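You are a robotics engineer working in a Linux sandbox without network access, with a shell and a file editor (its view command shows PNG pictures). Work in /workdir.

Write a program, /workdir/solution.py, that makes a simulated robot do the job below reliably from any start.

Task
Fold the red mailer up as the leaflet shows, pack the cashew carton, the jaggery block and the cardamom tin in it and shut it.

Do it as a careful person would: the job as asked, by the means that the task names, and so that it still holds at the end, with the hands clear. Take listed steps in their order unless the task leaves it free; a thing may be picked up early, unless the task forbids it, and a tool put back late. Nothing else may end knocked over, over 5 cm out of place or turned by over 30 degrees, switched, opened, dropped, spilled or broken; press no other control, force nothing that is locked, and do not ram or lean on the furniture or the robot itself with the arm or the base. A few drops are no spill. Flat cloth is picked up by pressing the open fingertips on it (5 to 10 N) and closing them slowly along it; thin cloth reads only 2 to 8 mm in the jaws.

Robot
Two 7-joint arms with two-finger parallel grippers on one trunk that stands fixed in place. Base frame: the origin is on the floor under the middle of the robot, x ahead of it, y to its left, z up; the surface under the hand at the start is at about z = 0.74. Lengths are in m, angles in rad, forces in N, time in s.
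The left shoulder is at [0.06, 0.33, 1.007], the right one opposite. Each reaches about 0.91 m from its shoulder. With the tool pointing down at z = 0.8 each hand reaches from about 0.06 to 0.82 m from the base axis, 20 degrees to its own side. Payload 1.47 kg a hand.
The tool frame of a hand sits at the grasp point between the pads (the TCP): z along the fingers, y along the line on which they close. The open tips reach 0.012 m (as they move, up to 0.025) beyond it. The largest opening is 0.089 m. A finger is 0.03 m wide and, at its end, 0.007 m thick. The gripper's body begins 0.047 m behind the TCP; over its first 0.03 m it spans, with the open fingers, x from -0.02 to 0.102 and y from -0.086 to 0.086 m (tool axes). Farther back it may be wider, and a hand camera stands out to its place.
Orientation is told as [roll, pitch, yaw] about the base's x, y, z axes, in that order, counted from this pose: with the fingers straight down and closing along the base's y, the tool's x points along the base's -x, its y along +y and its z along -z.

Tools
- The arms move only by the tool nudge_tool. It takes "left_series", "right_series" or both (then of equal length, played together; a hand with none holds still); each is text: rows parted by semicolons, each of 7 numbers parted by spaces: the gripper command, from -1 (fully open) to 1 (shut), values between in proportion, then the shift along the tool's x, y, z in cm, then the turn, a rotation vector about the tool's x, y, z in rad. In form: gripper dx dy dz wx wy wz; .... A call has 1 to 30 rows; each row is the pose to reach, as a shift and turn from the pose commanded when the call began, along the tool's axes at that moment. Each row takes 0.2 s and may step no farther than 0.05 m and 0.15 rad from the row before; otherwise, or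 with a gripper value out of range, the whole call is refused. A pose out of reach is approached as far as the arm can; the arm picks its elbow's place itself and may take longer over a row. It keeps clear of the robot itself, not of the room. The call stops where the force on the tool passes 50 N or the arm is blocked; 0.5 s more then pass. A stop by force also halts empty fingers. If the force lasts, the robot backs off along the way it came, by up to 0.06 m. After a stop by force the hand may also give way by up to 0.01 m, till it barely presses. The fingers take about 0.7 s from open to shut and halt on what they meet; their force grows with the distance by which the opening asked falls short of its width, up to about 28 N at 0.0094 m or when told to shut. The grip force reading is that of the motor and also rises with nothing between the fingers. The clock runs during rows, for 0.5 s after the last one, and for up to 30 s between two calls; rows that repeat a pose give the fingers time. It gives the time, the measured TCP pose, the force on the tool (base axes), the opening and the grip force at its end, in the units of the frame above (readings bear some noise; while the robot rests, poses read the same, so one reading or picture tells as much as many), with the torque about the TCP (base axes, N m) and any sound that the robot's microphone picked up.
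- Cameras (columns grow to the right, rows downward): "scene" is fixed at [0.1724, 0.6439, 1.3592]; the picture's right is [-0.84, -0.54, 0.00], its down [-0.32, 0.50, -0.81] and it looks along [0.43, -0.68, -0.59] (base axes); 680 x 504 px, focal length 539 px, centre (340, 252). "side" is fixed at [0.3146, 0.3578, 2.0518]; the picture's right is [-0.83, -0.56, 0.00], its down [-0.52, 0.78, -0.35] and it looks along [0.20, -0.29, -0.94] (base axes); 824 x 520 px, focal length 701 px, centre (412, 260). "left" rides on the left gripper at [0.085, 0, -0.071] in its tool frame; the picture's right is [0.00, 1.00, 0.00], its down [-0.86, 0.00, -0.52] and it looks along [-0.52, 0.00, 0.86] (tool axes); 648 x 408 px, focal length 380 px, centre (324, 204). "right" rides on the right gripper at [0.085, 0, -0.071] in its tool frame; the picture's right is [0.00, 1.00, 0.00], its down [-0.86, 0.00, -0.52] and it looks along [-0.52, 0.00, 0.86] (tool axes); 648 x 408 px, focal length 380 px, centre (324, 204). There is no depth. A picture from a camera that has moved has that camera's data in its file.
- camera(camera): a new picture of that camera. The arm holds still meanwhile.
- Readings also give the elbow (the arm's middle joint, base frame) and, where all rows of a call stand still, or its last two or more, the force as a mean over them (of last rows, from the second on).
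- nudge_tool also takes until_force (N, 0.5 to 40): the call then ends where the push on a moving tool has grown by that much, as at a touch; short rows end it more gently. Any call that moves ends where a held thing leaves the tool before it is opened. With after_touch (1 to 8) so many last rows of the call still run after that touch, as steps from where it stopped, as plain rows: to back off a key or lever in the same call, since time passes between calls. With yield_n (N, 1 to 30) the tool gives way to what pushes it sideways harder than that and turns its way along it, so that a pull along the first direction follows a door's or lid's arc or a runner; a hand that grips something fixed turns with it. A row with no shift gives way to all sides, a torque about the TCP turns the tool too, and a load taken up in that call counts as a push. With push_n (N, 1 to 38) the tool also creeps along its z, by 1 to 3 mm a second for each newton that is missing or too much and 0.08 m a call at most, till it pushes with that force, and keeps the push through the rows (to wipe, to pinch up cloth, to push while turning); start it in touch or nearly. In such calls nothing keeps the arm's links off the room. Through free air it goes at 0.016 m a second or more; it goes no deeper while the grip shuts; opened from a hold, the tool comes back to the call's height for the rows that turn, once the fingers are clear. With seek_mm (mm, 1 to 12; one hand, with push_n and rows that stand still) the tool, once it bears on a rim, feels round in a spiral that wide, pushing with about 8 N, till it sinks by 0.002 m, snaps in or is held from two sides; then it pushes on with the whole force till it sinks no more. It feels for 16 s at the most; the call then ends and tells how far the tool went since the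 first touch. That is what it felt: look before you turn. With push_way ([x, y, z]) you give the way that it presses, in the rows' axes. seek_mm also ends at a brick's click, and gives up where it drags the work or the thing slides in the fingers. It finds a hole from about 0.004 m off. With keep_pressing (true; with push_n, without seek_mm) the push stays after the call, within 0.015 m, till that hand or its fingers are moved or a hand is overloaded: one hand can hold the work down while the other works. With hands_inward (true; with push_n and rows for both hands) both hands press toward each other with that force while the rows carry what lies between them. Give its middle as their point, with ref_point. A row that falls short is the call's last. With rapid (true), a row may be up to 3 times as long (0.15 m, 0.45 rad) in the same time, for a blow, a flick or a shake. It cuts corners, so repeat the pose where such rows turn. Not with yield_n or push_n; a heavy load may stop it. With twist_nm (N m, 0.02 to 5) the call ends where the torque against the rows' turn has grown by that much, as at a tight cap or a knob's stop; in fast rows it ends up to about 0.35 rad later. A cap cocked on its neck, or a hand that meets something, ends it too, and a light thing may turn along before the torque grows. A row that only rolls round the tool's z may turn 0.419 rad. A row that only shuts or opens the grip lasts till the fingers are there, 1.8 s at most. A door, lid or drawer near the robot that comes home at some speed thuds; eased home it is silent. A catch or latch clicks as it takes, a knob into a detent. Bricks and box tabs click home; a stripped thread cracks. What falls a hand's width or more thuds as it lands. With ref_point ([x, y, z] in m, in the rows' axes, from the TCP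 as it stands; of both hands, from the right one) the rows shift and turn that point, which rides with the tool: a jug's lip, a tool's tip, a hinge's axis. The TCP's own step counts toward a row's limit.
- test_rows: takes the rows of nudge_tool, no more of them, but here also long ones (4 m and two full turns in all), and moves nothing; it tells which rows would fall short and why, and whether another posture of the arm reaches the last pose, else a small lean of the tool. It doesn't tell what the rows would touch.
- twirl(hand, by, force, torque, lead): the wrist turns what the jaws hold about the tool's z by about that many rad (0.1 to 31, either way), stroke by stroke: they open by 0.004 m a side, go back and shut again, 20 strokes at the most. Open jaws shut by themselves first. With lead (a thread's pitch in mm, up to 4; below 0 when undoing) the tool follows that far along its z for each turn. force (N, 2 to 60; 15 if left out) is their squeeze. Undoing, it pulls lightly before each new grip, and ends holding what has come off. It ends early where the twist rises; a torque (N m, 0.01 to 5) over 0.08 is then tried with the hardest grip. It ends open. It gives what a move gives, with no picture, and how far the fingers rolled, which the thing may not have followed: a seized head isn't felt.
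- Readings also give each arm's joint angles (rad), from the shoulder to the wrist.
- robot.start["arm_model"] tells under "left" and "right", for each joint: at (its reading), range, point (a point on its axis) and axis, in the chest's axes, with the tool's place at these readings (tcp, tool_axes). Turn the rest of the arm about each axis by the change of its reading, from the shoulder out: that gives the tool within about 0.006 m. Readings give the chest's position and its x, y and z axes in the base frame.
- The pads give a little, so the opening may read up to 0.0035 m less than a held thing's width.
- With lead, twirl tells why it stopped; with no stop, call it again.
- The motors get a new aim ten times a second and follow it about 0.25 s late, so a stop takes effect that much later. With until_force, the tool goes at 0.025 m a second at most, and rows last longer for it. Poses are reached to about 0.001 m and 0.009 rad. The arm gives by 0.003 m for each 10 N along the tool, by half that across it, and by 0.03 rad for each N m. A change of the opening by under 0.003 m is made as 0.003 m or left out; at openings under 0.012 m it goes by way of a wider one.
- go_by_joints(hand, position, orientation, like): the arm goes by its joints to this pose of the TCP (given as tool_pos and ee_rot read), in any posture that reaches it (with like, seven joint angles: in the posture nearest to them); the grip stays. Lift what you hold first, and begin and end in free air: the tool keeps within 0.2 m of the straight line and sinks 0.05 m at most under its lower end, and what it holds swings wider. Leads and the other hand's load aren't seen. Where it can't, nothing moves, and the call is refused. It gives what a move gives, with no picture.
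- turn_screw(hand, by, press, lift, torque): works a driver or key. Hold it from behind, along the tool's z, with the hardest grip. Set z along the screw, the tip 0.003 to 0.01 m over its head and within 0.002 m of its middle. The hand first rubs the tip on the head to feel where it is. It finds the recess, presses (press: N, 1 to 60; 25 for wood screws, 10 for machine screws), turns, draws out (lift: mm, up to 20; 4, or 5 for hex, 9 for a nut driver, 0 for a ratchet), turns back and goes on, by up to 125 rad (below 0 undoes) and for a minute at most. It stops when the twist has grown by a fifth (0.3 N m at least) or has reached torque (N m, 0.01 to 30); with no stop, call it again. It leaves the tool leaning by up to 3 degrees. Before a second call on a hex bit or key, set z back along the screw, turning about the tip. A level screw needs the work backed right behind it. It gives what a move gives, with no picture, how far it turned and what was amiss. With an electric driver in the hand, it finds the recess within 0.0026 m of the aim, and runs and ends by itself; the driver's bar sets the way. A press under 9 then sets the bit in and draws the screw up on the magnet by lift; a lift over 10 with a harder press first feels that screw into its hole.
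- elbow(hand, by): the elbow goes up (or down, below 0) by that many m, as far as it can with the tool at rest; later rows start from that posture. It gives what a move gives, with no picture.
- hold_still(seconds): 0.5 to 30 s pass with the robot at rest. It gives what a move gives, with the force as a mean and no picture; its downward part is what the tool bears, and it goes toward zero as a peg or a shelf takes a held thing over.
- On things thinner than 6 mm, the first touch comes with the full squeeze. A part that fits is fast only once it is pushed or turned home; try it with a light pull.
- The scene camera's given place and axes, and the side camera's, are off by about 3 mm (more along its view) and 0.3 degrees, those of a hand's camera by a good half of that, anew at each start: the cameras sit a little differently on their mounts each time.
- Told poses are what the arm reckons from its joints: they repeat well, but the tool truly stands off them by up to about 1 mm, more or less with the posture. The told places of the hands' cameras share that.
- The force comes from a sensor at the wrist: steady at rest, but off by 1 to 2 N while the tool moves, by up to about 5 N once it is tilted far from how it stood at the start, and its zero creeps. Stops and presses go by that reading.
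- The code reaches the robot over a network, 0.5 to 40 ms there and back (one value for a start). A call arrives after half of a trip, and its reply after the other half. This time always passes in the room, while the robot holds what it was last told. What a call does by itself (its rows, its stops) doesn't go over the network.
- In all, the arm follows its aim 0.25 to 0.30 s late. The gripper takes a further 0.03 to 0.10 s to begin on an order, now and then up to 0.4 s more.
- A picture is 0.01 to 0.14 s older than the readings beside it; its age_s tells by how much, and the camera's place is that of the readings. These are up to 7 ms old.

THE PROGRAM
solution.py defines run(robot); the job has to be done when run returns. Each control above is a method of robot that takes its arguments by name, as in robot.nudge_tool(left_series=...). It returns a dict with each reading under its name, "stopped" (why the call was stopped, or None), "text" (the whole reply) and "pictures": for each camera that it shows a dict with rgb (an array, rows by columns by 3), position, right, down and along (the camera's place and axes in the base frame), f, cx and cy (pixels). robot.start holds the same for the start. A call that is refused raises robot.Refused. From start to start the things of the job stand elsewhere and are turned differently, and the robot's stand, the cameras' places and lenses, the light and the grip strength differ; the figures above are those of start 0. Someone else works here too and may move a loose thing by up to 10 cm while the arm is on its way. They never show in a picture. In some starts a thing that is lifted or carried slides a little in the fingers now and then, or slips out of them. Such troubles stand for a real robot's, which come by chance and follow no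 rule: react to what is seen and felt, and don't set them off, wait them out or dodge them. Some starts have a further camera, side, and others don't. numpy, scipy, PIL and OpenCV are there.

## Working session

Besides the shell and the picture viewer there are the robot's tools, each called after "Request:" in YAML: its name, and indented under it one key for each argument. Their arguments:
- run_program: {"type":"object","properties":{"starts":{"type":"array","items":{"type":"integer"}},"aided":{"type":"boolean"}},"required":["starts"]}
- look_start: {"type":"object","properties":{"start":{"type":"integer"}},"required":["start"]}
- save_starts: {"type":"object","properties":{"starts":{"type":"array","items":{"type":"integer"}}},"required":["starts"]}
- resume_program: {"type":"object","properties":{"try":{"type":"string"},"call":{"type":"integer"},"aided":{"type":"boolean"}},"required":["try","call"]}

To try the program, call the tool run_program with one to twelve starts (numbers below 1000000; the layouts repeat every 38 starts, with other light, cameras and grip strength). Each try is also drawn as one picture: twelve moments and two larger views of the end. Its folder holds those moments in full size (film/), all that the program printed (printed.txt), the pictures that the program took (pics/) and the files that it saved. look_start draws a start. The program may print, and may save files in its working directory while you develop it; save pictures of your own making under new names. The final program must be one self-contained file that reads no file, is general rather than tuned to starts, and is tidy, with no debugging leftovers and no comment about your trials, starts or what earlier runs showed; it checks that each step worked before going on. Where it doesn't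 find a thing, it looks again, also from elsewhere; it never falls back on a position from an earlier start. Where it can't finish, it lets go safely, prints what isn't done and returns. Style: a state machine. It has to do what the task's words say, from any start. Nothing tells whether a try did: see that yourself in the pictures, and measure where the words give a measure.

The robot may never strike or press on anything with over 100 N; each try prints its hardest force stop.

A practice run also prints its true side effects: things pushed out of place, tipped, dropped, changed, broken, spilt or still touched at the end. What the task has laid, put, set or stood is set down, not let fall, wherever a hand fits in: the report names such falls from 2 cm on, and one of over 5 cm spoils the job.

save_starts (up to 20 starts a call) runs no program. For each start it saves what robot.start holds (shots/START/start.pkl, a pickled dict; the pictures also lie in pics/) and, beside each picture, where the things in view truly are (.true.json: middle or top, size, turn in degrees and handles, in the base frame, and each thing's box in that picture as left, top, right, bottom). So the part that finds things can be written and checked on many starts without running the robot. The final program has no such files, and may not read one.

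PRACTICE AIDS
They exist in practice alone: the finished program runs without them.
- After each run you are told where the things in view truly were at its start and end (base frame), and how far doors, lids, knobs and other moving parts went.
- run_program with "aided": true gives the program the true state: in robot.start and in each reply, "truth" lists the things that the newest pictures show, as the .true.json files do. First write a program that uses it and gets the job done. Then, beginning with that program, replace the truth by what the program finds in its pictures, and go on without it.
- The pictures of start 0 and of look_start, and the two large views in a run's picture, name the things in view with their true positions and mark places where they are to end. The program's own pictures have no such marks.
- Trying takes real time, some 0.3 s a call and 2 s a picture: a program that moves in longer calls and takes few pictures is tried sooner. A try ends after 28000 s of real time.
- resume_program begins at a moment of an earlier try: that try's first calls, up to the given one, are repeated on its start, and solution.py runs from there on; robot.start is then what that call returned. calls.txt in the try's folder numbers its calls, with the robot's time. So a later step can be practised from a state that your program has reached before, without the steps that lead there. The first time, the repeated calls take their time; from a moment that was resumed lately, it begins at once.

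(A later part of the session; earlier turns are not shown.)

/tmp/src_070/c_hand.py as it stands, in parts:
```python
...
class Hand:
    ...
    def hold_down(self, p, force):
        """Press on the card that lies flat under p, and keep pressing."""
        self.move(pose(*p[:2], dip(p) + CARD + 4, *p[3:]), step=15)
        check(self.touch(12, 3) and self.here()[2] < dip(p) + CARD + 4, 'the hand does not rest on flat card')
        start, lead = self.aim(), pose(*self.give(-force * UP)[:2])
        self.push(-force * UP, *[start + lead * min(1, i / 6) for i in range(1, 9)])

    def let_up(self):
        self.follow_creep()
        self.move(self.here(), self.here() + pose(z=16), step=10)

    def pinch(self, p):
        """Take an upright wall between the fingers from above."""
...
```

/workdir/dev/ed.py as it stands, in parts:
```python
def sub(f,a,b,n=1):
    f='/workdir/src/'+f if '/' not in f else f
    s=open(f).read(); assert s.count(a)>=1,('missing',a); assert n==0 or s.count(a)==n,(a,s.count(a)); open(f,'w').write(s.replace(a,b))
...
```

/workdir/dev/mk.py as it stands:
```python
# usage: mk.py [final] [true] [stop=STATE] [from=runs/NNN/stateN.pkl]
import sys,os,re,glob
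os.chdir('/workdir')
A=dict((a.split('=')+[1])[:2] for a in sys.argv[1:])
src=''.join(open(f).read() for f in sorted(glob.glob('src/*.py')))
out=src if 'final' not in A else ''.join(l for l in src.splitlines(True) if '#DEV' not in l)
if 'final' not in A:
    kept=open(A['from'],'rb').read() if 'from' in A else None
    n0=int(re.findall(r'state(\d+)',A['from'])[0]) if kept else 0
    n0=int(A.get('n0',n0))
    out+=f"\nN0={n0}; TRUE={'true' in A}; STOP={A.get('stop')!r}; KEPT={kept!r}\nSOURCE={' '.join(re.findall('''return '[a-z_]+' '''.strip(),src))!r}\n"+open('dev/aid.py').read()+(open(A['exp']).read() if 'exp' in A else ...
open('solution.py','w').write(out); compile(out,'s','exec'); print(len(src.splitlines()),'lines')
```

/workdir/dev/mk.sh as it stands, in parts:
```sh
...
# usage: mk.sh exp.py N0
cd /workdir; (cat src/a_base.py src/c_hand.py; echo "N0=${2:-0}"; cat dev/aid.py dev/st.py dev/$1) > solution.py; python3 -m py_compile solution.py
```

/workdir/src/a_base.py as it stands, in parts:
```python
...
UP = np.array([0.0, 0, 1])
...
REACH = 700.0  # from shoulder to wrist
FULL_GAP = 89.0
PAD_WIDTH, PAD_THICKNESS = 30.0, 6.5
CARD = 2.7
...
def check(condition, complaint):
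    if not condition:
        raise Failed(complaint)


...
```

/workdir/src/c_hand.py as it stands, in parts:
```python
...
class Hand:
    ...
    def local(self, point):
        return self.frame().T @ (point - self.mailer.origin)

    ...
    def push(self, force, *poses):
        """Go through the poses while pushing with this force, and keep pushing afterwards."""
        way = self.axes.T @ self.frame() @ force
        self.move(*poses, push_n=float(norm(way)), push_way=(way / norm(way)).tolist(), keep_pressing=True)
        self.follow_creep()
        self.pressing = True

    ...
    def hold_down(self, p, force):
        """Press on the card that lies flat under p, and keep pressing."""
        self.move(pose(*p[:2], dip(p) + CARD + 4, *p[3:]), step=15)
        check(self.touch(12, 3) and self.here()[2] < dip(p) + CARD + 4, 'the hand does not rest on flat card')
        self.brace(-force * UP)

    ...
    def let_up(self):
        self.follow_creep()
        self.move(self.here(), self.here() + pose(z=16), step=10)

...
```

```bash
cd /workdir && grep -E "push<|^## " runs/080_start5133/log.txt | sed -E 's/the arm was blocked.*one//' | cut -c1-170 | head -22; grep -E "push<" runs/079_start5133/log.txt | sed -E 's/the arm was blocked.*one//' | cut -c1-170 | head -6;  sed -n 14,26p runs/080_start5133/calls.txt | tr '\n' ';'
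```

```text
## >> survey [0] 0s
## >> raise_front [6] 3s
[16] 44s push<brace r[59.4 23.8 5.7][180 33 -5] F[0.8 -1.3 3.] w0.0 q[0.7 1.2 0.1 1. 0.6 0.7 0.2] !!stopped in row 8 (right hand):  m[1 0 0]
## 36.5 0 STOP stopped in row 8 (ri
[21] 51s push<brace r[59.6 22.4 4.1][180 33 -5] F[5. -8. 34.7] w0.0 q[0.7 1.2 0.1 0.9 0.5 0.7 0.2] m[0 0 0]
[22] 54s push<brace r[60.1 22.3 5.9][180 34 -6] F[1.1 -1.1 2.6] w0.0 q[0.6 1.2 0.1 1. 0.6 0.7 0.1] !!stopped in row 8 (right hand):  m[1 0 0]
## 35.5 0 STOP stopped in row 8 (ri
[27] 60s push<brace r[60.4 21.7 3.9][180 33 -5] F[3.5 -7.7 34.9] w0.0 q[0.6 1.2 0.1 1. 0.5 0.7 0.2] m[0 0 0]
[28] 63s push<brace r[60.8 21.5 6.][180 34 -6] F[0.3 -0.4 2.7] w0.0 q[0.6 1.1 0.1 1. 0.5 0.7 0.1] !!stopped in row 8 (right hand):  m[1 0 0]
## 35.5 3 STOP stopped in row 8 (ri
[33] 70s push<brace r[59.7 22.6 4.1][180 33 -5] F[2.2 -5.6 32.3] w0.0 q[0.6 1.2 0.1 0.9 0.5 0.7 0.2] m[1 0 0]
[34] 73s push<brace r[59.9 22.6 6.2][180 33 -5] F[1.4 -1.1 2.9] w0.0 q[0.6 1.2 0.2 1. 0.5 0.7 0.2] !!stopped in row 8 (right hand):  m[1 0 0]
## 34 0 STOP stopped in row 8 (ri
[39] 79s push<brace r[59.4 23.1 4.2][179 33 -5] F[3.6 -4.4 32.7] w0.0 q[0.6 1.2 0.1 0.9 0.5 0.7 0.2] m[0 1 0]
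[40] 82s push<brace r[59.9 23.1 6.1][180 34 -6] F[0.7 -1.1 2.5] w0.0 q[0.6 1.2 0.2 1. 0.5 0.7 0.2] !!stopped in row 8 (right hand):  m[1 1 0]
## 34 3 STOP stopped in row 8 (ri
[45] 89s push<brace r[60.6 22.6 4.3][180 33 -5] F[3.4 -4.2 31.3] w0.0 q[0.6 1.2 0.2 1. 0.5 0.7 0.2] m[1 1 0]
[46] 92s push<brace r[60.8 22.1 6.][180 33 -5] F[1.3 -1.3 3.3] w0.0 q[0.6 1.2 0.2 1. 0.5 0.7 0.2] !!stopped in row 8 (right hand):  m[1 0 0]
## 32 3 STOP stopped in row 8 (ri
[51] 98s push<brace r[60.4 22. 4.3][180 33 -5] F[4. -5.9 35.] w0.0 q[0.6 1.2 0.2 1. 0.5 0.7 0.2] m[1 1 0]
[52] 101s push<brace r[60.8 21.9 5.8][180 34 -5] F[1.6 -1.2 3.2] w0.0 q[0.6 1.2 0.2 1. 0.5 0.7 0.2] !!stopped in row 8 (right hand):  m[1 0 0]
## 36.5 0 STOP stopped in row 8 (ri
[16] 44s push<_exp r[59.6 21.8 5.7][180 34 -5] F[1.4 -1.4 3.4] w0.0 q[0.6 1.2 0.1 1. 0.6 0.7 0.1] !!stopped in row 8 (right hand):  m[0 0 0]
[21] 51s push<_exp r[60. 22.5 4.3][180 33 -5] F[1.2 -3.3 24.4] w0.0 q[0.7 1.2 0.1 0.9 0.5 0.7 0.2] m[0 1 0]
[22] 53s push<_exp r[59.8 23. 5.5][180 34 -5] F[2.1 -1.6 4.2] w0.0 q[0.6 1.2 0.1 1. 0.5 0.7 0.2] !!stopped in row 8 (right hand):  m[0 1 0]
[27] 60s push<_exp r[59.9 22.2 4.1][180 33 -5] F[2.9 -4.8 34.1] w0.0 q[0.6 1.2 0.1 1. 0.5 0.7 0.2] m[0 1 0]
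[32] 67s push<_exp r[72. 9. 4.8][180 31 -2] F[0.9 -1.2 3.4] w0.0 q[0.6 1.1 0.1 1. 0.5 0.8 0.2] !!stopped in row 8 (right hand):  m[1 -2 0]
[37] 75s push<_exp r[60. 23.2 5.5][180 33 -5] F[1.4 -1.2 3.6] w0.0 q[0.6 1.2 0.2 1. 0.5 0.7 0.2] !!stopped in row 8 (right hand):  m[1 -1 0]
14 39.7 s nudge_tool;15 41.2 s nudge_tool;16 43.9 s nudge_tool;17 45.3 s nudge_tool;18 46.2 s nudge_tool;19 47.2 s nudge_tool;20 48.8 s nudge_tool;21 50.9 s nudge_tool;22 53.6 s nudge_tool;23 54.8 s nudge_tool;24 55.8 s nudge_tool;25 56.7 s nudge_tool;26 58.3 s nudge_tool;
```

```bash
cd /workdir && grep -v "s views" runs/078_start3/log.txt | sed -E 's/ q\[[^]]*\]//g' | cut -c1-130 | sed -n 35,50p; cp /tmp/src_070/c_hand.py src/ && python3 - <<'E'
import sys,re; sys.path.insert(0,'dev')
from ed import sub
sub('c_hand.py','''        """Press on the card that lies flat under p, and keep pressing."""
''','''        """Press on the card that lies flat under p, less hard with a stretched arm, and keep pressing."""
        force = min(force, SHOULDER_MOMENT / norm((self.local(self.shoulder) - p[:3])[:2]))
''')
sub('c_hand.py','''        self.push(-force * UP, *[start + lead * min(1, i / 6) for i in range(1, 9)])
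''','''        try:
            self.push(-force * UP, *[start + lead * min(1, i / 6) for i in range(1, 9)])
        except Stopped:
            check(force > 30, 'the arm cannot hold the card down')
            self.let_up()
            self.hold_down(p, force - 2)
''')
sub('a_base.py',"FULL_GAP = 89.0\n","SHOULDER_MOMENT = 27800.0  # the most that an arm presses with, in N mm\nFULL_GAP = 89.0\n")
E
python3 dev/mk.py stop=square_up
```

```text
[39] 75s push<stroke l[-26.8 -135.3 -0.2][180 0 1] F[0.4 -14.6 7.5] w0.0 m[1 8 -2]
[40] 79s push<stroke l[-26.8 -115.3 46.7][180 0 1] F[-0.1 -10.2 5.2] w0.0 m[1 8 -2] F=45
[41] 80s leave<raise_front l[-26.2 -159.1 46.5][180 0 0] F[-0.1 -0.3 0.3] w0.0 m[1 8 -2] F=18
[42] 82s raise_front l[55. -150.4 4.7][180 0 0] F[-0.2 -0.3 0.4] w0.0 m[1 8 -2]
[43] 86s crease<raise_front l[54.5 -31. 39.1][180 0 0] F[-0.2 -0.3 0.1] w0.0 m[1 8 -2]
[44] 95s wait<crease m[1 8 -2]
[45] 97s crease<raise_front l[54.6 -114. 41.2][180 0 0] F[-0.2 -0.2 0.2] w0.0 m[1 8 -2]
[46] 99s raise_front l[69.6 -9.1 210.1][180 0 0] F[-0.4 -0.3 -0.1] w0.0 m[1 8 -2]
[47] 100s let_up<raise_front r[60.6 25.2 5.2][180 33 -6] F[0.7 1.8 4.5] w0.0 m[1 7 -2]
[48] 102s raise_front r[169.5 55.1 151.3][180 16 -11] F[-0.1 0.1 0.4] w0.0 m[2 7 -2]
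  look48 s382 at[-299 577 7] d[ 0.5 6.4 -1.8] F18 B0 L-0 e[-1.3 -0.8 0.1]
## raise_front: the front wall does not stay up
[53] 108s release<let_go l[70. -17. 254.3][182 0 0] F[-0.1 -0.5 -0.2] w20.0 m[1 1 0]
[54] 108s let_go l[70.1 -16.9 254.1][182 0 0] F[-0. -0.4 -0.2] w20.0 m[1 1 0]
[55] 110s let_go l[225.3 -40.5 150.][182 0 0] F[-0. -0.4 0.2] w20.0 m[1 1 0]
[56] 112s release<let_go r[180.4 46.4 192.7][178 17 -11] F[-0. -0.2 0.2] w20.0 m[1 1 0]
1568 lines
```

Request:
run_program:
  starts: [5133,3,41,79]
  aided: true

```text
start 5133: the program ran to its end; ended at 117 s after 59 calls; force stops 0; side effects: none; picture: runs/081_start5133/film.png
truly, at the start (base frame, m): red mailer middle [0.572, 0.297, 0.741], turned -81.0 degrees; cashew carton middle [0.644, -0.183, 0.758], turned -151.0 degrees; red mailer inside top [0.576, 0.298, 0.743], turned -81.0 degrees; jaggery block middle [0.593, -0.102, 0.758], turned -144.0 degrees; cardamom tin middle [0.694, -0.264, 0.758], turned -148.0 degrees; red mailer front wall middle [0.48, 0.282, 0.741], turned to 0.0 degrees (shut 90.0, open 0.0); red mailer right front ear middle [0.5, 0.168, 0.741], turned to -0.0 degrees (shut 90.0, open 0.0); goods board middle [0.644, -0.183, 0.744], turned -148.0 degrees; red mailer left front ear middle [0.463, 0.397, 0.741], turned to -0.0 degrees (shut 90.0, open 0.0); red mailer right outer wall middle [0.592, 0.171, 0.741], turned to -0.0 degrees (shut 90.0, open 0.0); red mailer right wall top middle [0.598, 0.134, 0.741], turned to 0.0 degrees (shut 90.0, open 0.0); red mailer left outer wall middle [0.552, 0.423, 0.741], turned to -0.0 degrees (shut 90.0, open 0.0); red mailer right inner wall middle [0.604, 0.098, 0.741], turned to 0.0 degrees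 (shut 90.0, open 0.0); red mailer left wall top middle [0.546, 0.46, 0.741], turned to 0.0 degrees (shut 90.0, open 0.0); red mailer back wall middle [0.664, 0.312, 0.741], turned to -0.0 degrees (shut 90.0, open 0.0); red mailer left inner wall middle [0.54, 0.496, 0.741], turned to 0.0 degrees (shut 90.0, open 0.0)
truly, at the end (base frame, m): red mailer middle [0.576, 0.297, 0.742], turned -83.0 degrees; cashew carton middle [0.644, -0.183, 0.758], turned -151.0 degrees; red mailer inside top [0.58, 0.297, 0.743], turned -83.0 degrees; jaggery block middle [0.593, -0.102, 0.758], turned -144.0 degrees; cardamom tin middle [0.694, -0.264, 0.758], turned -148.0 degrees; red mailer right wall top middle [0.598, 0.133, 0.742], turned to -0.0 degrees (shut 90.0, open 0.0); red mailer right inner wall middle [0.602, 0.097, 0.742], turned to -0.0 degrees (shut 90.0, open 0.0); red mailer right outer wall middle [0.593, 0.171, 0.742], turned to 0.0 degrees (shut 90.0, open 0.0); red mailer right back ear middle [0.682, 0.193, 0.742], turned to 0.1 degrees (shut 90.0, open 0.0); red mailer right front ear middle [0.526, 0.173, 0.774], turned to -0.0 degrees (shut 90.0, open 0.0); red mailer left front ear middle [0.496, 0.404, 0.774], turned to 0.0 degrees (shut 90.0, open 0.0); red mailer front wall middle [0.511, 0.288, 0.775], turned to 78.6 degrees (shut 90.0, open 0.0); red mailer right lid wing middle [0.773, 0.214, 0.742], turned to 0.0 degrees (shut 90.0, open 0.0); red mailer left outer wall middle [0.56, 0.423, 0.742], turned to 0.0 degrees (shut 90.0, open 0.0); red mailer back wall middle [0.669, 0.309, 0.742], turned to -0.0 degrees (shut 90.0, open 0.0); red mailer left wall top middle [0.555, 0.46, 0.742], turned to -0.0 degrees (shut 90.0, open 0.0)
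truly, parts that move: red mailer front wall turns from 90 (shut) to 0 (open) degrees: 0 at the start, 0 to 133.9 on the way, 78.6 at the end; red mailer right front ear turns from 90 (shut) to 0 (open) degrees: -0 at the start, -0 to -0 on the way, -0 at the end; red mailer left front ear turns from 90 (shut) to 0 (open) degrees: -0 at the start, -0 to -0 on the way, 0 at the end; red mailer right outer wall turns from 90 (shut) to 0 (open) degrees: -0 at the start, -0 to 0.1 on the way, 0 at the end; red mailer right wall top turns from 90 (shut) to 0 (open) degrees: 0 at the start, 0 to 0 on the way, -0 at the end; red mailer left outer wall turns from 90 (shut) to 0 (open) degrees: -0 at the start, -0 to 0.1 on the way, 0 at the end; red mailer right inner wall turns from 90 (shut) to 0 (open) degrees: 0 at the start, 0 to 0 on the way, -0 at the end; red mailer left wall top turns from 90 (shut) to 0 (open) degrees: 0 at the start, 0 to 0 on the way, -0 at the end
The mailer is folded, packed and shut.
end F=79 B=-0 lfe=0 lO=0 lT=-0 rfe=-0 rbe=0 rO=0 rT=-0 rI=-0 L=-0 rW=0 lbe=0

start 3: the program ran to its end; ended at 93 s after 45 calls; force stops 0; side effects: none; picture: runs/081_start3/film.png
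truly, at the start (base frame, m): red mailer middle [0.572, 0.297, 0.741], turned -81.0 degrees; cashew carton middle [0.644, -0.183, 0.758], turned -151.0 degrees; red mailer inside top [0.576, 0.298, 0.743], turned -81.0 degrees; jaggery block middle [0.593, -0.102, 0.758], turned -144.0 degrees; cardamom tin middle [0.694, -0.264, 0.758], turned -148.0 degrees; goods board middle [0.644, -0.183, 0.744], turned -148.0 degrees; red mailer right front ear middle [0.5, 0.168, 0.741], turned to -0.0 degrees (shut 90.0, open 0.0); red mailer front wall middle [0.48, 0.282, 0.741], turned to 0.0 degrees (shut 90.0, open 0.0); red mailer right outer wall middle [0.592, 0.171, 0.741], turned to -0.0 degrees (shut 90.0, open 0.0); folded red t-shirt middle [0.662, -0.568, 0.771], turned -89.0 degrees; red mailer right wall top middle [0.598, 0.134, 0.741], turned to 0.0 degrees (shut 90.0, open 0.0); folded teal t-shirt middle [0.665, -0.564, 0.75], turned -91.0 degrees; red mailer right inner wall middle [0.604, 0.098, 0.741], turned to 0.0 degrees (shut 90.0, open 0.0); red mailer left front ear middle [0.463, 0.397, 0.741], turned to -0.0 degrees (shut 90.0, open 0.0); red mailer right back ear middle [0.681, 0.197, 0.741], turned to 0.0 degrees (shut 90.0, open 0.0); red mailer left outer wall middle [0.552, 0.423, 0.741], turned to -0.0 degrees (shut 90.0, open 0.0)
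truly, at the end (base frame, m): red mailer middle [0.574, 0.296, 0.742], turned -82.0 degrees; cashew carton middle [0.644, -0.183, 0.758], turned -151.0 degrees; red mailer inside top [0.578, 0.297, 0.743], turned -82.0 degrees; jaggery block middle [0.593, -0.102, 0.758], turned -144.0 degrees; cardamom tin middle [0.694, -0.264, 0.758], turned -148.0 degrees; red mailer right wall top middle [0.598, 0.133, 0.742], turned to -0.0 degrees (shut 90.0, open 0.0); red mailer right inner wall middle [0.604, 0.097, 0.742], turned to -0.0 degrees (shut 90.0, open 0.0); red mailer right outer wall middle [0.593, 0.17, 0.742], turned to 0.0 degrees (shut 90.0, open 0.0); red mailer right back ear middle [0.682, 0.195, 0.742], turned to 0.0 degrees (shut 90.0, open 0.0); red mailer right front ear middle [0.527, 0.172, 0.774], turned to -1.1 degrees (shut 90.0, open 0.0); red mailer left front ear middle [0.493, 0.402, 0.774], turned to -1.1 degrees (shut 90.0, open 0.0); red mailer front wall middle [0.51, 0.287, 0.775], turned to 80.3 degrees (shut 90.0, open 0.0); red mailer right lid wing middle [0.772, 0.217, 0.742], turned to 0.0 degrees (shut 90.0, open 0.0); red mailer left outer wall middle [0.555, 0.422, 0.742], turned to 0.0 degrees (shut 90.0, open 0.0); red mailer back wall middle [0.666, 0.31, 0.742], turned to -0.0 degrees (shut 90.0, open 0.0); red mailer left wall top middle [0.55, 0.459, 0.742], turned to -0.0 degrees (shut 90.0, open 0.0)
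truly, parts that move: red mailer right front ear turns from 90 (shut) to 0 (open) degrees: -0 at the start, -3.9 to -0 on the way, -1.1 at the end; red mailer front wall turns from 90 (shut) to 0 (open) degrees: 0 at the start, 0 to 136.6 on the way, 80.3 at the end; red mailer right outer wall turns from 90 (shut) to 0 (open) degrees: -0 at the start, -0 to 0.1 on the way, 0 at the end; red mailer right wall top turns from 90 (shut) to 0 (open) degrees: 0 at the start, 0 to 0 on the way, -0 at the end; red mailer right inner wall turns from 90 (shut) to 0 (open) degrees: 0 at the start, 0 to 0 on the way, -0 at the end; red mailer left front ear turns from 90 (shut) to 0 (open) degrees: -0 at the start, -3.9 to -0 on the way, -1.1 at the end; red mailer right back ear turns from 90 (shut) to 0 (open) degrees: 0 at the start, 0 to 0 on the way, 0 at the end; red mailer left outer wall turns from 90 (shut) to 0 (open) degrees: -0 at the start, -0 to -0 on the way, 0 at the end
The mailer is folded, packed and shut.
end F=80 lfe=-1 lO=0 rfe=-1 rbe=0 rO=0 rT=-0 rI=-0 B=-0 lT=-0 L=0 rW=0 lbe=0

start 41: the program ran to its end; ended at 167 s after 82 calls; force stops 0; side effects: none; picture: runs/081_start41/film.png
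truly, at the start (base frame, m): red mailer middle [0.572, 0.297, 0.741], turned -81.0 degrees; cashew carton middle [0.644, -0.183, 0.758], turned -151.0 degrees; red mailer inside top [0.576, 0.297, 0.743], turned -81.0 degrees; jaggery block middle [0.593, -0.103, 0.758], turned -144.0 degrees; cardamom tin middle [0.694, -0.264, 0.758], turned -148.0 degrees; red mailer front wall middle [0.481, 0.282, 0.741], turned to 0.0 degrees (shut 90.0, open 0.0); red mailer right front ear middle [0.5, 0.167, 0.741], turned to -0.0 degrees (shut 90.0, open 0.0); red mailer left front ear middle [0.463, 0.397, 0.741], turned to -0.0 degrees (shut 90.0, open 0.0); red mailer right outer wall middle [0.592, 0.171, 0.741], turned to -0.0 degrees (shut 90.0, open 0.0); red mailer left outer wall middle [0.552, 0.423, 0.741], turned to -0.0 degrees (shut 90.0, open 0.0); goods board middle [0.644, -0.183, 0.744], turned -148.0 degrees; red mailer right wall top middle [0.598, 0.134, 0.741], turned to 0.0 degrees (shut 90.0, open 0.0); red mailer left wall top middle [0.546, 0.46, 0.741], turned to 0.0 degrees (shut 90.0, open 0.0); red mailer right inner wall middle [0.604, 0.098, 0.741], turned to 0.0 degrees (shut 90.0, open 0.0); red mailer back wall middle [0.664, 0.311, 0.741], turned to -0.0 degrees (shut 90.0, open 0.0); red mailer left inner wall middle [0.54, 0.496, 0.741], turned to 0.0 degrees (shut 90.0, open 0.0)
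truly, at the end (base frame, m): red mailer middle [0.576, 0.296, 0.742], turned -83.0 degrees; cashew carton middle [0.644, -0.183, 0.758], turned -151.0 degrees; red mailer inside top [0.58, 0.297, 0.743], turned -83.0 degrees; jaggery block middle [0.593, -0.103, 0.758], turned -144.0 degrees; cardamom tin middle [0.694, -0.264, 0.758], turned -148.0 degrees; red mailer right wall top middle [0.597, 0.133, 0.742], turned to -0.0 degrees (shut 90.0, open 0.0); red mailer right inner wall middle [0.601, 0.096, 0.742], turned to -0.0 degrees (shut 90.0, open 0.0); red mailer right back ear middle [0.681, 0.193, 0.742], turned to 0.0 degrees (shut 90.0, open 0.0); red mailer right outer wall middle [0.592, 0.17, 0.742], turned to 0.0 degrees (shut 90.0, open 0.0); red mailer right front ear middle [0.527, 0.173, 0.774], turned to -0.9 degrees (shut 90.0, open 0.0); red mailer left front ear middle [0.497, 0.403, 0.774], turned to -0.9 degrees (shut 90.0, open 0.0); red mailer front wall middle [0.512, 0.288, 0.775], turned to 81.9 degrees (shut 90.0, open 0.0); red mailer right lid wing middle [0.773, 0.213, 0.742], turned to 0.0 degrees (shut 90.0, open 0.0); red mailer left outer wall middle [0.559, 0.423, 0.742], turned to 0.0 degrees (shut 90.0, open 0.0); red mailer back wall middle [0.668, 0.308, 0.742], turned to -0.0 degrees (shut 90.0, open 0.0); red mailer left wall top middle [0.555, 0.46, 0.742], turned to -0.0 degrees (shut 90.0, open 0.0)
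truly, parts that move: red mailer front wall turns from 90 (shut) to 0 (open) degrees: 0 at the start, 0 to 138 on the way, 81.9 at the end; red mailer right front ear turns from 90 (shut) to 0 (open) degrees: -0 at the start, -6.4 to -0 on the way, -0.9 at the end; red mailer left front ear turns from 90 (shut) to 0 (open) degrees: -0 at the start, -6.4 to -0 on the way, -0.9 at the end; red mailer right outer wall turns from 90 (shut) to 0 (open) degrees: -0 at the start, -0 to 0.1 on the way, 0 at the end; red mailer left outer wall turns from 90 (shut) to 0 (open) degrees: -0 at the start, -0 to 0.1 on the way, 0 at the end; red mailer right wall top turns from 90 (shut) to 0 (open) degrees: 0 at the start, 0 to 0 on the way, -0 at the end; red mailer left wall top turns from 90 (shut) to 0 (open) degrees: 0 at the start, 0 to 0 on the way, -0 at the end; red mailer right inner wall turns from 90 (shut) to 0 (open) degrees: 0 at the start, 0 to 0 on the way, -0 at the end
raise_front: the front wall does not stay up
The mailer is folded, packed and shut.
end F=82 B=-0 lfe=-1 lO=0 lT=-0 rfe=-1 rbe=0 rO=0 rT=-0 rI=-0 L=0 rW=0 lbe=0 lI=0

start 79: the program ran to its end; ended at 113 s after 59 calls; force stops 0; side effects: none; picture: runs/081_start79/film.png
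truly, at the start (base frame, m): red mailer middle [0.572, 0.297, 0.741], turned -81.0 degrees; cashew carton middle [0.644, -0.183, 0.758], turned -151.0 degrees; red mailer inside top [0.576, 0.297, 0.743], turned -81.0 degrees; jaggery block middle [0.593, -0.103, 0.758], turned -144.0 degrees; cardamom tin middle [0.694, -0.264, 0.758], turned -148.0 degrees; red mailer right front ear middle [0.5, 0.167, 0.741], turned to -0.0 degrees (shut 90.0, open 0.0); red mailer front wall middle [0.481, 0.282, 0.741], turned to 0.0 degrees (shut 90.0, open 0.0); red mailer right outer wall middle [0.592, 0.171, 0.741], turned to -0.0 degrees (shut 90.0, open 0.0); red mailer right wall top middle [0.598, 0.134, 0.741], turned to 0.0 degrees (shut 90.0, open 0.0); red mailer right inner wall middle [0.604, 0.098, 0.741], turned to 0.0 degrees (shut 90.0, open 0.0); goods board middle [0.644, -0.183, 0.744], turned -148.0 degrees; red mailer left front ear middle [0.463, 0.397, 0.741], turned to -0.0 degrees (shut 90.0, open 0.0); red mailer right back ear middle [0.681, 0.196, 0.741], turned to 0.0 degrees (shut 90.0, open 0.0); red mailer left outer wall middle [0.552, 0.423, 0.741], turned to -0.0 degrees (shut 90.0, open 0.0); red mailer back wall middle [0.664, 0.311, 0.741], turned to -0.0 degrees (shut 90.0, open 0.0); red mailer left wall top middle [0.546, 0.46, 0.741], turned to 0.0 degrees (shut 90.0, open 0.0)
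truly, at the end (base frame, m): red mailer middle [0.576, 0.297, 0.742], turned -83.0 degrees; cashew carton middle [0.644, -0.183, 0.758], turned -151.0 degrees; red mailer inside top [0.58, 0.297, 0.743], turned -83.0 degrees; jaggery block middle [0.593, -0.103, 0.758], turned -144.0 degrees; cardamom tin middle [0.694, -0.264, 0.758], turned -148.0 degrees; red mailer right wall top middle [0.597, 0.133, 0.742], turned to -0.0 degrees (shut 90.0, open 0.0); red mailer right inner wall middle [0.602, 0.097, 0.742], turned to -0.0 degrees (shut 90.0, open 0.0); red mailer right back ear middle [0.682, 0.193, 0.742], turned to 0.1 degrees (shut 90.0, open 0.0); red mailer right outer wall middle [0.593, 0.171, 0.742], turned to 0.0 degrees (shut 90.0, open 0.0); red mailer right front ear middle [0.526, 0.173, 0.773], turned to -1.4 degrees (shut 90.0, open 0.0); red mailer left front ear middle [0.496, 0.404, 0.773], turned to -1.4 degrees (shut 90.0, open 0.0); red mailer front wall middle [0.512, 0.289, 0.775], turned to 79.3 degrees (shut 90.0, open 0.0); red mailer right lid wing middle [0.773, 0.214, 0.742], turned to 0.0 degrees (shut 90.0, open 0.0); red mailer left outer wall middle [0.56, 0.423, 0.742], turned to 0.0 degrees (shut 90.0, open 0.0); red mailer back wall middle [0.669, 0.309, 0.742], turned to -0.0 degrees (shut 90.0, open 0.0); red mailer left wall top middle [0.555, 0.46, 0.742], turned to -0.0 degrees (shut 90.0, open 0.0)
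truly, parts that move: red mailer right front ear turns from 90 (shut) to 0 (open) degrees: -0 at the start, -1.4 to -0 on the way, -1.4 at the end; red mailer front wall turns from 90 (shut) to 0 (open) degrees: 0 at the start, 0 to 135 on the way, 79.3 at the end; red mailer right outer wall turns from 90 (shut) to 0 (open) degrees: -0 at the start, -0 to 0.1 on the way, 0 at the end; red mailer right wall top turns from 90 (shut) to 0 (open) degrees: 0 at the start, 0 to 0 on the way, -0 at the end; red mailer right inner wall turns from 90 (shut) to 0 (open) degrees: 0 at the start, 0 to 0 on the way, -0 at the end; red mailer left front ear turns from 90 (shut) to 0 (open) degrees: -0 at the start, -1.4 to -0 on the way, -1.4 at the end; red mailer right back ear turns from 90 (shut) to 0 (open) degrees: 0 at the start, 0 to 0.1 on the way, 0.1 at the end; red mailer left outer wall turns from 90 (shut) to 0 (open) degrees: -0 at the start, -0 to 0.1 on the way, 0 at the end
The mailer is folded, packed and shut.
end F=79 B=-0 lfe=-1 lO=0 lT=-0 rfe=-1 rbe=0 rO=0 rT=-0 rI=-0 L=-0 rW=0 lbe=0
```

```bash
cd /workdir && for d in runs/081_start*; do echo "== $d"; grep -E "push<hold|leave<|^## r|crease" $d/log.txt | sed -E 's/ q\[[^]]*\]//g' | cut -c1-130; done
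```

```text
== runs/081_start3
[16] 46s push<hold_down r[59.3 21.1 3.7][180 33 -5] F[2.2 -4.9 34.2] w0.0 m[1 1 0]
[27] 61s leave<pry l[-27.4 -143.7 51.6][180 0 0] F[-0.3 -0.4 0.] w0.0 m[2 3 -1]
[34] 71s leave<raise_front l[-27. -157.8 46.9][180 0 0] F[-0.1 -0.4 0.2] w0.0 m[1 3 -1] F=23
[36] 78s crease<raise_front l[53.6 -31.2 40.8][180 0 0] F[-1.8 -3.3 5.1] w0.0 m[1 3 -1] F=136
[37] 86s wait<crease m[1 3 -1] lfe=-4 rfe=-4
[38] 88s crease<raise_front l[54.4 -114. 40.4][180 0 0] F[-0.1 -0. 0.5] w0.0 m[1 4 -1] F=80 lfe=-1 rfe=-1
== runs/081_start41
[16] 47s push<hold_down r[60.5 22.4 4.7][180 33 -5] F[2.9 -4.4 34.1] w0.0 m[0 0 0]
[27] 62s leave<pry l[-27. -120.1 52.2][180 0 0] F[-0.6 0.3 -0.3] w0.0 m[0 3 -1]
[34] 72s leave<raise_front l[-26.8 -162.6 47.2][180 0 0] F[-0.2 -0. -0.8] w0.0 m[0 5 -1] F=16
[36] 79s crease<raise_front l[55. -31.5 38.5][180 0 0] F[-0.4 -0.2 -0.2] w0.0 m[0 5 -1]
[37] 87s wait<crease m[0 5 -1]
[38] 90s crease<raise_front l[54.8 -114.1 40.5][180 0 0] F[0.1 0.1 -0.3] w0.0 m[0 5 -1]
## raise_front: the front wall does not stay up
[67] 132s push<hold_down r[60.6 22.2 4.4][180 33 -4] F[1.5 -3.6 33.5] w0.0 m[1 0 0]
[73] 144s crease<raise_front l[55.7 -32.7 39.8][180 0 0] F[-1.5 -6.1 3.3] w0.0 m[0 1 0] F=137 lfe=-4 rfe=-4
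[74] 159s wait<crease m[0 1 0]
[75] 161s crease<raise_front l[56. -114.3 40.1][180 0 0] F[0.2 -0.3 -0.4] w0.0 m[0 1 0] F=82 lfe=-1 rfe=-1
== runs/081_start5133
[16] 46s push<hold_down r[60.4 22.5 4.1][180 33 -5] F[3.8 -5.4 34.1] w0.0 m[1 0 0]
[27] 62s leave<pry l[-26.5 -105.3 51.5][180 0 0] F[-0.1 0.3 0.] w0.0 m[1 2 -1]
[34] 73s leave<pry l[-27.6 -114. 46.9][180 0 0] F[-0. 0.1 -0.4] w0.0 m[0 5 -1]
[41] 83s leave<pry l[-26.3 -139.9 46.][180 0 0] F[-0.1 0.1 -0.1] w0.0 m[0 6 -1]
[48] 93s leave<raise_front l[-26.8 -158.6 46.3][180 0 0] F[-0.1 -0. -0.4] w0.0 m[0 6 -2] F=20
[50] 100s crease<raise_front l[54.1 -30.1 40.7][180 0 0] F[-1. -1.6 2.6] w0.0 m[0 6 -2] F=134
[51] 108s wait<crease m[0 6 -2]
[52] 111s crease<raise_front l[54.8 -113.8 41.][180 0 0] F[0.1 0.2 -0.3] w0.0 m[0 6 -2] F=79
== runs/081_start79
[16] 45s push<hold_down r[60. 22.8 4.2][180 33 -5] F[3.7 -5.4 34.1] w0.0 m[1 0 0]
[27] 60s leave<pry l[-26.5 -108.1 51.8][180 0 0] F[-0.1 0.3 0.] w0.0 m[1 3 -1]
[34] 70s leave<pry l[-27. -125.1 46.4][180 0 0] F[0.4 -0. 0.1] w0.0 m[1 5 -1]
[41] 80s leave<pry l[-27.8 -145.1 46.9][180 0 0] F[0.1 0.1 0.1] w0.0 m[1 6 -1]
[48] 90s leave<raise_front l[-26.1 -159.1 47.][180 0 0] F[0.1 0.1 0.2] w0.0 m[0 6 -2] F=21
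[50] 97s crease<raise_front l[53.8 -29.6 40.3][180 0 0] F[-0.8 -2.6 3.7] w0.0 m[0 6 -2] F=135
[51] 105s wait<crease m[0 6 -2]
[52] 108s crease<raise_front l[54.6 -113.1 40.1][180 0 0] F[0.1 0.1 0.2] w0.0 m[0 6 -2] F=79
```

```bash
cd /workdir && python3 dev/mk.py final && cp solution.py /tmp/final_082.py && rm -rf /tmp/src_082 && cp -r src /tmp/src_082 && diff /tmp/final_070.py solution.py | grep '^>' | cut -c1-170; python3 -m pyflakes solution.py 2>&1 | head; grep -nE "open\(|truth|pickle|DEV" solution.py
```

```text
1568 lines
> SHOULDER_MOMENT = 27800.0  # the most that an arm presses with, in N mm
>         """Press on the card that lies flat under p, less hard with a stretched arm, and keep pressing."""
>         force = min(force, SHOULDER_MOMENT / norm((self.local(self.shoulder) - p[:3])[:2]))
>         try:
>             self.push(-force * UP, *[start + lead * min(1, i / 6) for i in range(1, 9)])
>         except Stopped:
>             check(force > 30, 'the arm cannot hold the card down')
>             self.let_up()
>             self.hold_down(p, force - 2)
>     'raise_front': Stage(5, (), UNFOLDED),
>     'tuck_in': Stage(6, LID_FLAPS, UNSHUT),
>     'shut_lid': Stage(4, LID_FLAPS, UNSHUT)}
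>         good, place, slack = GOODS[name], self.in_mailer(name), vec(9, 9, 10) + self.corrections[name] * vec(2, 2, 15)
>         if place is None:
>             return False
>         tuck_room = HALF_DEPTH + place[1] - good.size[0] / 2
>         return np.all(np.abs(place - (*good.spot, 0)) < slack) and tuck_room > 23 - slack[1]
>         return 'tuck_in'
>     def tuck_is_in(self):
>         return self.mailer.folds['lid'] > 55 and self.mailer.folds['tuck'] > 78
> 
>     def tuck_in(self):
>         hand = self.right
>         if not self.tuck_is_ready():
>             return 'shut_lid' if self.tuck_is_in() else 'crease_tuck'
>         hand.move(*[astride_tuck(*stage) for a, b in zip(stages, stages[1:]) for stage in np.linspace(a, b, 5)[1:]])
>         hand.move(over_lid(-36, 86, 0, 64), step=5)
>         hand.shift(z=100, step=20)
>         self.left.move(self.left.aim() + pose(40, 30, 50), pose(170, 40, 170, 200, 20))
>         self.look_at_lid(76, 102)
>         check(self.tuck_is_in(), 'the tuck flap has not gone in')
>         return 'shut_lid'
> 
>     def look_at_lid(self, tilt, fold):
>         """From both sides and between the open fingers, where a raised lid shows against the table."""
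>         drive({hand: [opened(SIDE_VIEW, FULL_GAP)] for hand in self.hands})
>         return self.look({'lid': tilt, 'tuck': fold})
> 
>     def shut_lid(self):
>         """Press the lid home near its front edge; it has to feel and to look level with the walls."""
>         hand = self.right
>         if not self.tuck_is_in():
>             return 'tuck_in'
>         hand.move(hand.leaned(pose(0, -32, 135, 270, 25)))
>         hand.touch(73, 20)
>         hand.shift(z=60)
>         moved = self.look_at_lid(90, 89)
>         check(lowest < WALL + 5 and moved < 20 and self.mailer.folds['lid'] > 84, 'the lid is not down')
python3.13: No module named pyflakes
```

Request:
run_program:
  starts: [25673,26700,27727,28754,29781,30808,31835,32862,33889,34916,35943,36970]

```text
start 25673: the program ran to its end; ended at 821 s after 444 calls; force stops 1, the hardest at 50 N; side effects: none; picture: runs/082_start25673/film.png
truly, at the start (base frame, m): red mailer middle [0.5, 0.143, 0.741], turned -86.0 degrees; cashew carton middle [0.589, -0.324, 0.758], turned 89.0 degrees; red mailer inside top [0.504, 0.144, 0.743], turned -86.0 degrees; jaggery block middle [0.684, -0.321, 0.758], turned 96.0 degrees; cardamom tin middle [0.494, -0.327, 0.758], turned 92.0 degrees; goods board middle [0.589, -0.324, 0.744], turned 92.0 degrees; red mailer front wall middle [0.408, 0.137, 0.741], turned to 0.0 degrees (shut 90.0, open 0.0); red mailer right outer wall middle [0.509, 0.016, 0.741], turned to -0.0 degrees (shut 90.0, open 0.0); red mailer right front ear middle [0.417, 0.021, 0.741], turned to -0.0 degrees (shut 90.0, open 0.0); red mailer back wall middle [0.593, 0.15, 0.741], turned to -0.0 degrees (shut 90.0, open 0.0); red mailer right wall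 top middle [0.512, -0.021, 0.741], turned to 0.0 degrees (shut 90.0, open 0.0); red mailer right back ear middle [0.6, 0.034, 0.741], turned to 0.0 degrees (shut 90.0, open 0.0); red mailer right inner wall middle [0.514, -0.058, 0.741], turned to 0.0 degrees (shut 90.0, open 0.0); red mailer left outer wall middle [0.492, 0.271, 0.741], turned to -0.0 degrees (shut 90.0, open 0.0); red mailer left front ear middle [0.401, 0.253, 0.741], turned to -0.0 degrees (shut 90.0, open 0.0); red mailer left back ear middle [0.584, 0.266, 0.741], turned to 0.0 degrees (shut 90.0, open 0.0)
truly, at the end (base frame, m): red mailer middle [0.564, 0.082, 0.741], turned -85.0 degrees; red mailer right wall top middle [0.571, -0.008, 0.81], turned to 80.0 degrees (shut 90.0, open 0.0); red mailer left wall top middle [0.556, 0.172, 0.81], turned to 85.9 degrees (shut 90.0, open 0.0); red mailer right lid wing middle [0.572, 0.0, 0.782], turned to 89.1 degrees (shut 90.0, open 0.0); red mailer left lid wing middle [0.558, 0.164, 0.782], turned to 89.1 degrees (shut 90.0, open 0.0); red mailer right outer wall middle [0.571, -0.011, 0.776], turned to 89.7 degrees (shut 90.0, open 0.0); red mailer left outer wall middle [0.556, 0.175, 0.776], turned to 89.6 degrees (shut 90.0, open 0.0); red mailer right inner wall middle [0.571, -0.004, 0.777], turned to 99.3 degrees (shut 90.0, open 0.0); red mailer left inner wall middle [0.557, 0.168, 0.777], turned to 93.5 degrees (shut 90.0, open 0.0); red mailer lid middle [0.564, 0.082, 0.807], turned to 91.5 degrees (shut 90.0, open 0.0); red mailer tuck flap middle [0.507, 0.078, 0.774], turned to 88.1 degrees (shut 90.0, open 0.0); red mailer front wall middle [0.504, 0.077, 0.775], turned to 89.3 degrees (shut 90.0, open 0.0); red mailer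 back wall middle [0.622, 0.087, 0.776], turned to 90.8 degrees (shut 90.0, open 0.0); goods board middle [0.589, -0.324, 0.744], turned 92.0 degrees; blue napkin middle [0.742, 0.469, 0.754], its own corners [[0.764, 0.5, 0.741], [0.817, 0.448, 0.742], [0.79, 0.417, 0.749], [0.65, 0.552, 0.741]], 33% lying open; mailer leaflet middle [0.992, -0.096, 0.873], turned -87.0 degrees
truly, parts that move: red mailer front wall turns from 90 (shut) to 0 (open) degrees: 0 at the start, 0 to 136.4 on the way, 89.3 at the end; red mailer right outer wall turns from 90 (shut) to 0 (open) degrees: -0 at the start, -0 to 90.4 on the way, 89.7 at the end; red mailer right front ear turns from 90 (shut) to 0 (open) degrees: -0 at the start, -3.7 to 152.6 on the way, 89.5 at the end; red mailer back wall turns from 90 (shut) to 0 (open) degrees: -0 at the start, -0 to 91.1 on the way, 90.8 at the end; red mailer right wall top turns from 90 (shut) to 0 (open) degrees: 0 at the start, -2.3 to 84.5 on the way, 80 at the end; red mailer right back ear turns from 90 (shut) to 0 (open) degrees: 0 at the start, -0.6 to 148.1 on the way, 89.5 at the end; red mailer right inner wall turns from 90 (shut) to 0 (open) degrees: 0 at the start, 0 to 135.8 on the way, 99.3 at the end; red mailer left outer wall turns from 90 (shut) to 0 (open) degrees: -0 at the start, -0 to 90.5 on the way, 89.6 at the end
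raise_right_wall: stopped in row 1 (left hand): the force on the tool passed its limit at 50 N (the readings are from after the stop); the commanded pose is now the measured one
The mailer is folded, packed and shut.

start 26700: the program ran to its end; ended at 808 s after 415 calls; force stops 0; side effects: none; picture: runs/082_start26700/film.png
truly, at the start (base frame, m): red mailer middle [0.433, 0.244, 0.741], turned -116.0 degrees; cashew carton middle [0.565, -0.194, 0.758], turned 65.0 degrees; red mailer inside top [0.436, 0.242, 0.743], turned -116.0 degrees; jaggery block middle [0.653, -0.229, 0.758], turned 72.0 degrees; cardamom tin middle [0.477, -0.158, 0.758], turned 68.0 degrees; red mailer back wall middle [0.516, 0.203, 0.741], turned to -0.0 degrees (shut 90.0, open 0.0); red mailer right back ear middle [0.464, 0.099, 0.741], turned to 0.0 degrees (shut 90.0, open 0.0); goods board middle [0.565, -0.194, 0.744], turned 68.0 degrees; red mailer right outer wall middle [0.377, 0.129, 0.741], turned to -0.0 degrees (shut 90.0, open 0.0); red mailer lid middle [0.598, 0.163, 0.741], turned to -0.0 degrees (shut 90.0, open 0.0); red mailer left back ear middle [0.566, 0.308, 0.741], turned to 0.0 degrees (shut 90.0, open 0.0); red mailer right lid wing middle [0.551, 0.066, 0.741], turned to 0.0 degrees (shut 90.0, open 0.0); red mailer front wall middle [0.349, 0.285, 0.741], turned to 0.0 degrees (shut 90.0, open 0.0); red mailer right wall top middle [0.36, 0.096, 0.741], turned to 0.0 degrees (shut 90.0, open 0.0); red mailer left outer wall middle [0.488, 0.358, 0.741], turned to -0.0 degrees (shut 90.0, open 0.0); red mailer left lid wing middle [0.646, 0.259, 0.741], turned to 0.0 degrees (shut 90.0, open 0.0)
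truly, at the end (base frame, m): red mailer middle [0.562, 0.154, 0.741], turned -85.0 degrees; red mailer right wall top middle [0.57, 0.064, 0.81], turned to 84.7 degrees (shut 90.0, open 0.0); red mailer left wall top middle [0.555, 0.244, 0.81], turned to 86.1 degrees (shut 90.0, open 0.0); red mailer right lid wing middle [0.57, 0.072, 0.782], turned to 89.1 degrees (shut 90.0, open 0.0); red mailer left lid wing middle [0.557, 0.236, 0.782], turned to 89.1 degrees (shut 90.0, open 0.0); red mailer right outer wall middle [0.57, 0.061, 0.776], turned to 89.6 degrees (shut 90.0, open 0.0); red mailer right inner wall middle [0.569, 0.068, 0.777], turned to 94.7 degrees (shut 90.0, open 0.0); red mailer left outer wall middle [0.554, 0.247, 0.776], turned to 89.6 degrees (shut 90.0, open 0.0); red mailer left inner wall middle [0.555, 0.24, 0.776], turned to 93.3 degrees (shut 90.0, open 0.0); red mailer lid middle [0.563, 0.154, 0.807], turned to 91.5 degrees (shut 90.0, open 0.0); red mailer tuck flap middle [0.506, 0.149, 0.774], turned to 88.1 degrees (shut 90.0, open 0.0); red mailer front wall middle [0.503, 0.149, 0.775], turned to 89.4 degrees (shut 90.0, open 0.0); red mailer back wall middle [0.62, 0.159, 0.776], turned to 90.8 degrees (shut 90.0, open 0.0); goods board middle [0.565, -0.194, 0.744], turned 68.0 degrees; blue napkin middle [0.692, 0.619, 0.754], its own corners [[0.714, 0.65, 0.741], [0.767, 0.598, 0.742], [0.74, 0.567, 0.749], [0.6, 0.702, 0.741]], 33% lying open; mailer leaflet middle [0.932, 0.223, 0.873], turned -92.0 degrees
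truly, parts that move: red mailer back wall turns from 90 (shut) to 0 (open) degrees: -0 at the start, -0 to 91.1 on the way, 90.8 at the end; red mailer right back ear turns from 90 (shut) to 0 (open) degrees: 0 at the start, -7.2 to 150.2 on the way, 89.5 at the end; red mailer right outer wall turns from 90 (shut) to 0 (open) degrees: -0 at the start, -0.2 to 90.5 on the way, 89.6 at the end; red mailer lid turns from 90 (shut) to 0 (open) degrees: -0 at the start, -4.6 to 91.5 on the way, 91.5 at the end; red mailer left back ear turns from 90 (shut) to 0 (open) degrees: 0 at the start, -7.2 to 148 on the way, 89.5 at the end; red mailer right lid wing turns from 90 (shut) to 0 (open) degrees: 0 at the start, -0.8 to 95.9 on the way, 89.1 at the end; red mailer front wall turns from 90 (shut) to 0 (open) degrees: 0 at the start, 0 to 138.8 on the way, 89.4 at the end; red mailer right wall top turns from 90 (shut) to 0 (open) degrees: 0 at the start, -2.5 to 89 on the way, 84.7 at the end
The mailer is folded, packed and shut.

start 27727: the program ran to its end; ended at 799 s after 411 calls; force stops 0; side effects: none; picture: runs/082_start27727/film.png
truly, at the start (base frame, m): red mailer middle [0.456, 0.084, 0.741], turned -87.0 degrees; cashew carton middle [0.602, -0.29, 0.758], turned 120.0 degrees; red mailer inside top [0.46, 0.085, 0.743], turned -87.0 degrees; jaggery block middle [0.682, -0.239, 0.758], turned 127.0 degrees; cardamom tin middle [0.522, -0.342, 0.758], turned 123.0 degrees; goods board middle [0.602, -0.29, 0.744], turned 123.0 degrees; red mailer back wall middle [0.549, 0.09, 0.741], turned to -0.0 degrees (shut 90.0, open 0.0); red mailer front wall middle [0.364, 0.079, 0.741], turned to 0.0 degrees (shut 90.0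, open 0.0); red mailer right outer wall middle [0.463, -0.043, 0.741], turned to -0.0 degrees (shut 90.0, open 0.0); red mailer right back ear middle [0.554, -0.027, 0.741], turned to 0.0 degrees (shut 90.0, open 0.0); red mailer right front ear middle [0.371, -0.037, 0.741], turned to -0.0 degrees (shut 90.0, open 0.0); red mailer left outer wall middle [0.449, 0.212, 0.741], turned to -0.0 degrees (shut 90.0, open 0.0); red mailer right wall top middle [0.466, -0.08, 0.741], turned to 0.0 degrees (shut 90.0, open 0.0); red mailer left back ear middle [0.541, 0.206, 0.741], turned to 0.0 degrees (shut 90.0, open 0.0); red mailer left front ear middle [0.358, 0.195, 0.741], turned to -0.0 degrees (shut 90.0, open 0.0); red mailer left wall top middle [0.447, 0.249, 0.741], turned to 0.0 degrees (shut 90.0, open 0.0)
truly, at the end (base frame, m): red mailer middle [0.564, 0.08, 0.741], turned -86.0 degrees; red mailer right wall top middle [0.571, -0.01, 0.81], turned to 85.2 degrees (shut 90.0, open 0.0); red mailer left wall top middle [0.557, 0.17, 0.81], turned to 84.1 degrees (shut 90.0, open 0.0); red mailer right lid wing middle [0.572, -0.002, 0.782], turned to 89.1 degrees (shut 90.0, open 0.0); red mailer left lid wing middle [0.559, 0.162, 0.782], turned to 89.1 degrees (shut 90.0, open 0.0); red mailer right outer wall middle [0.572, -0.013, 0.776], turned to 89.6 degrees (shut 90.0, open 0.0); red mailer left outer wall middle [0.557, 0.173, 0.776], turned to 89.6 degrees (shut 90.0, open 0.0); red mailer right inner wall middle [0.571, -0.006, 0.777], turned to 94.2 degrees (shut 90.0, open 0.0); red mailer left inner wall middle [0.558, 0.166, 0.777], turned to 95.3 degrees (shut 90.0, open 0.0); red mailer lid middle [0.565, 0.08, 0.807], turned to 91.5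 degrees (shut 90.0, open 0.0); red mailer tuck flap middle [0.508, 0.076, 0.774], turned to 88.1 degrees (shut 90.0, open 0.0); red mailer front wall middle [0.505, 0.076, 0.775], turned to 89.4 degrees (shut 90.0, open 0.0); red mailer back wall middle [0.623, 0.085, 0.776], turned to 90.8 degrees (shut 90.0, open 0.0); goods board middle [0.602, -0.29, 0.744], turned 123.0 degrees; blue napkin middle [0.693, 0.519, 0.754], its own corners [[0.714, 0.549, 0.741], [0.768, 0.497, 0.742], [0.74, 0.467, 0.749], [0.601, 0.601, 0.741]], 33% lying open; mailer leaflet middle [0.926, 0.049, 0.873], turned -94.0 degrees
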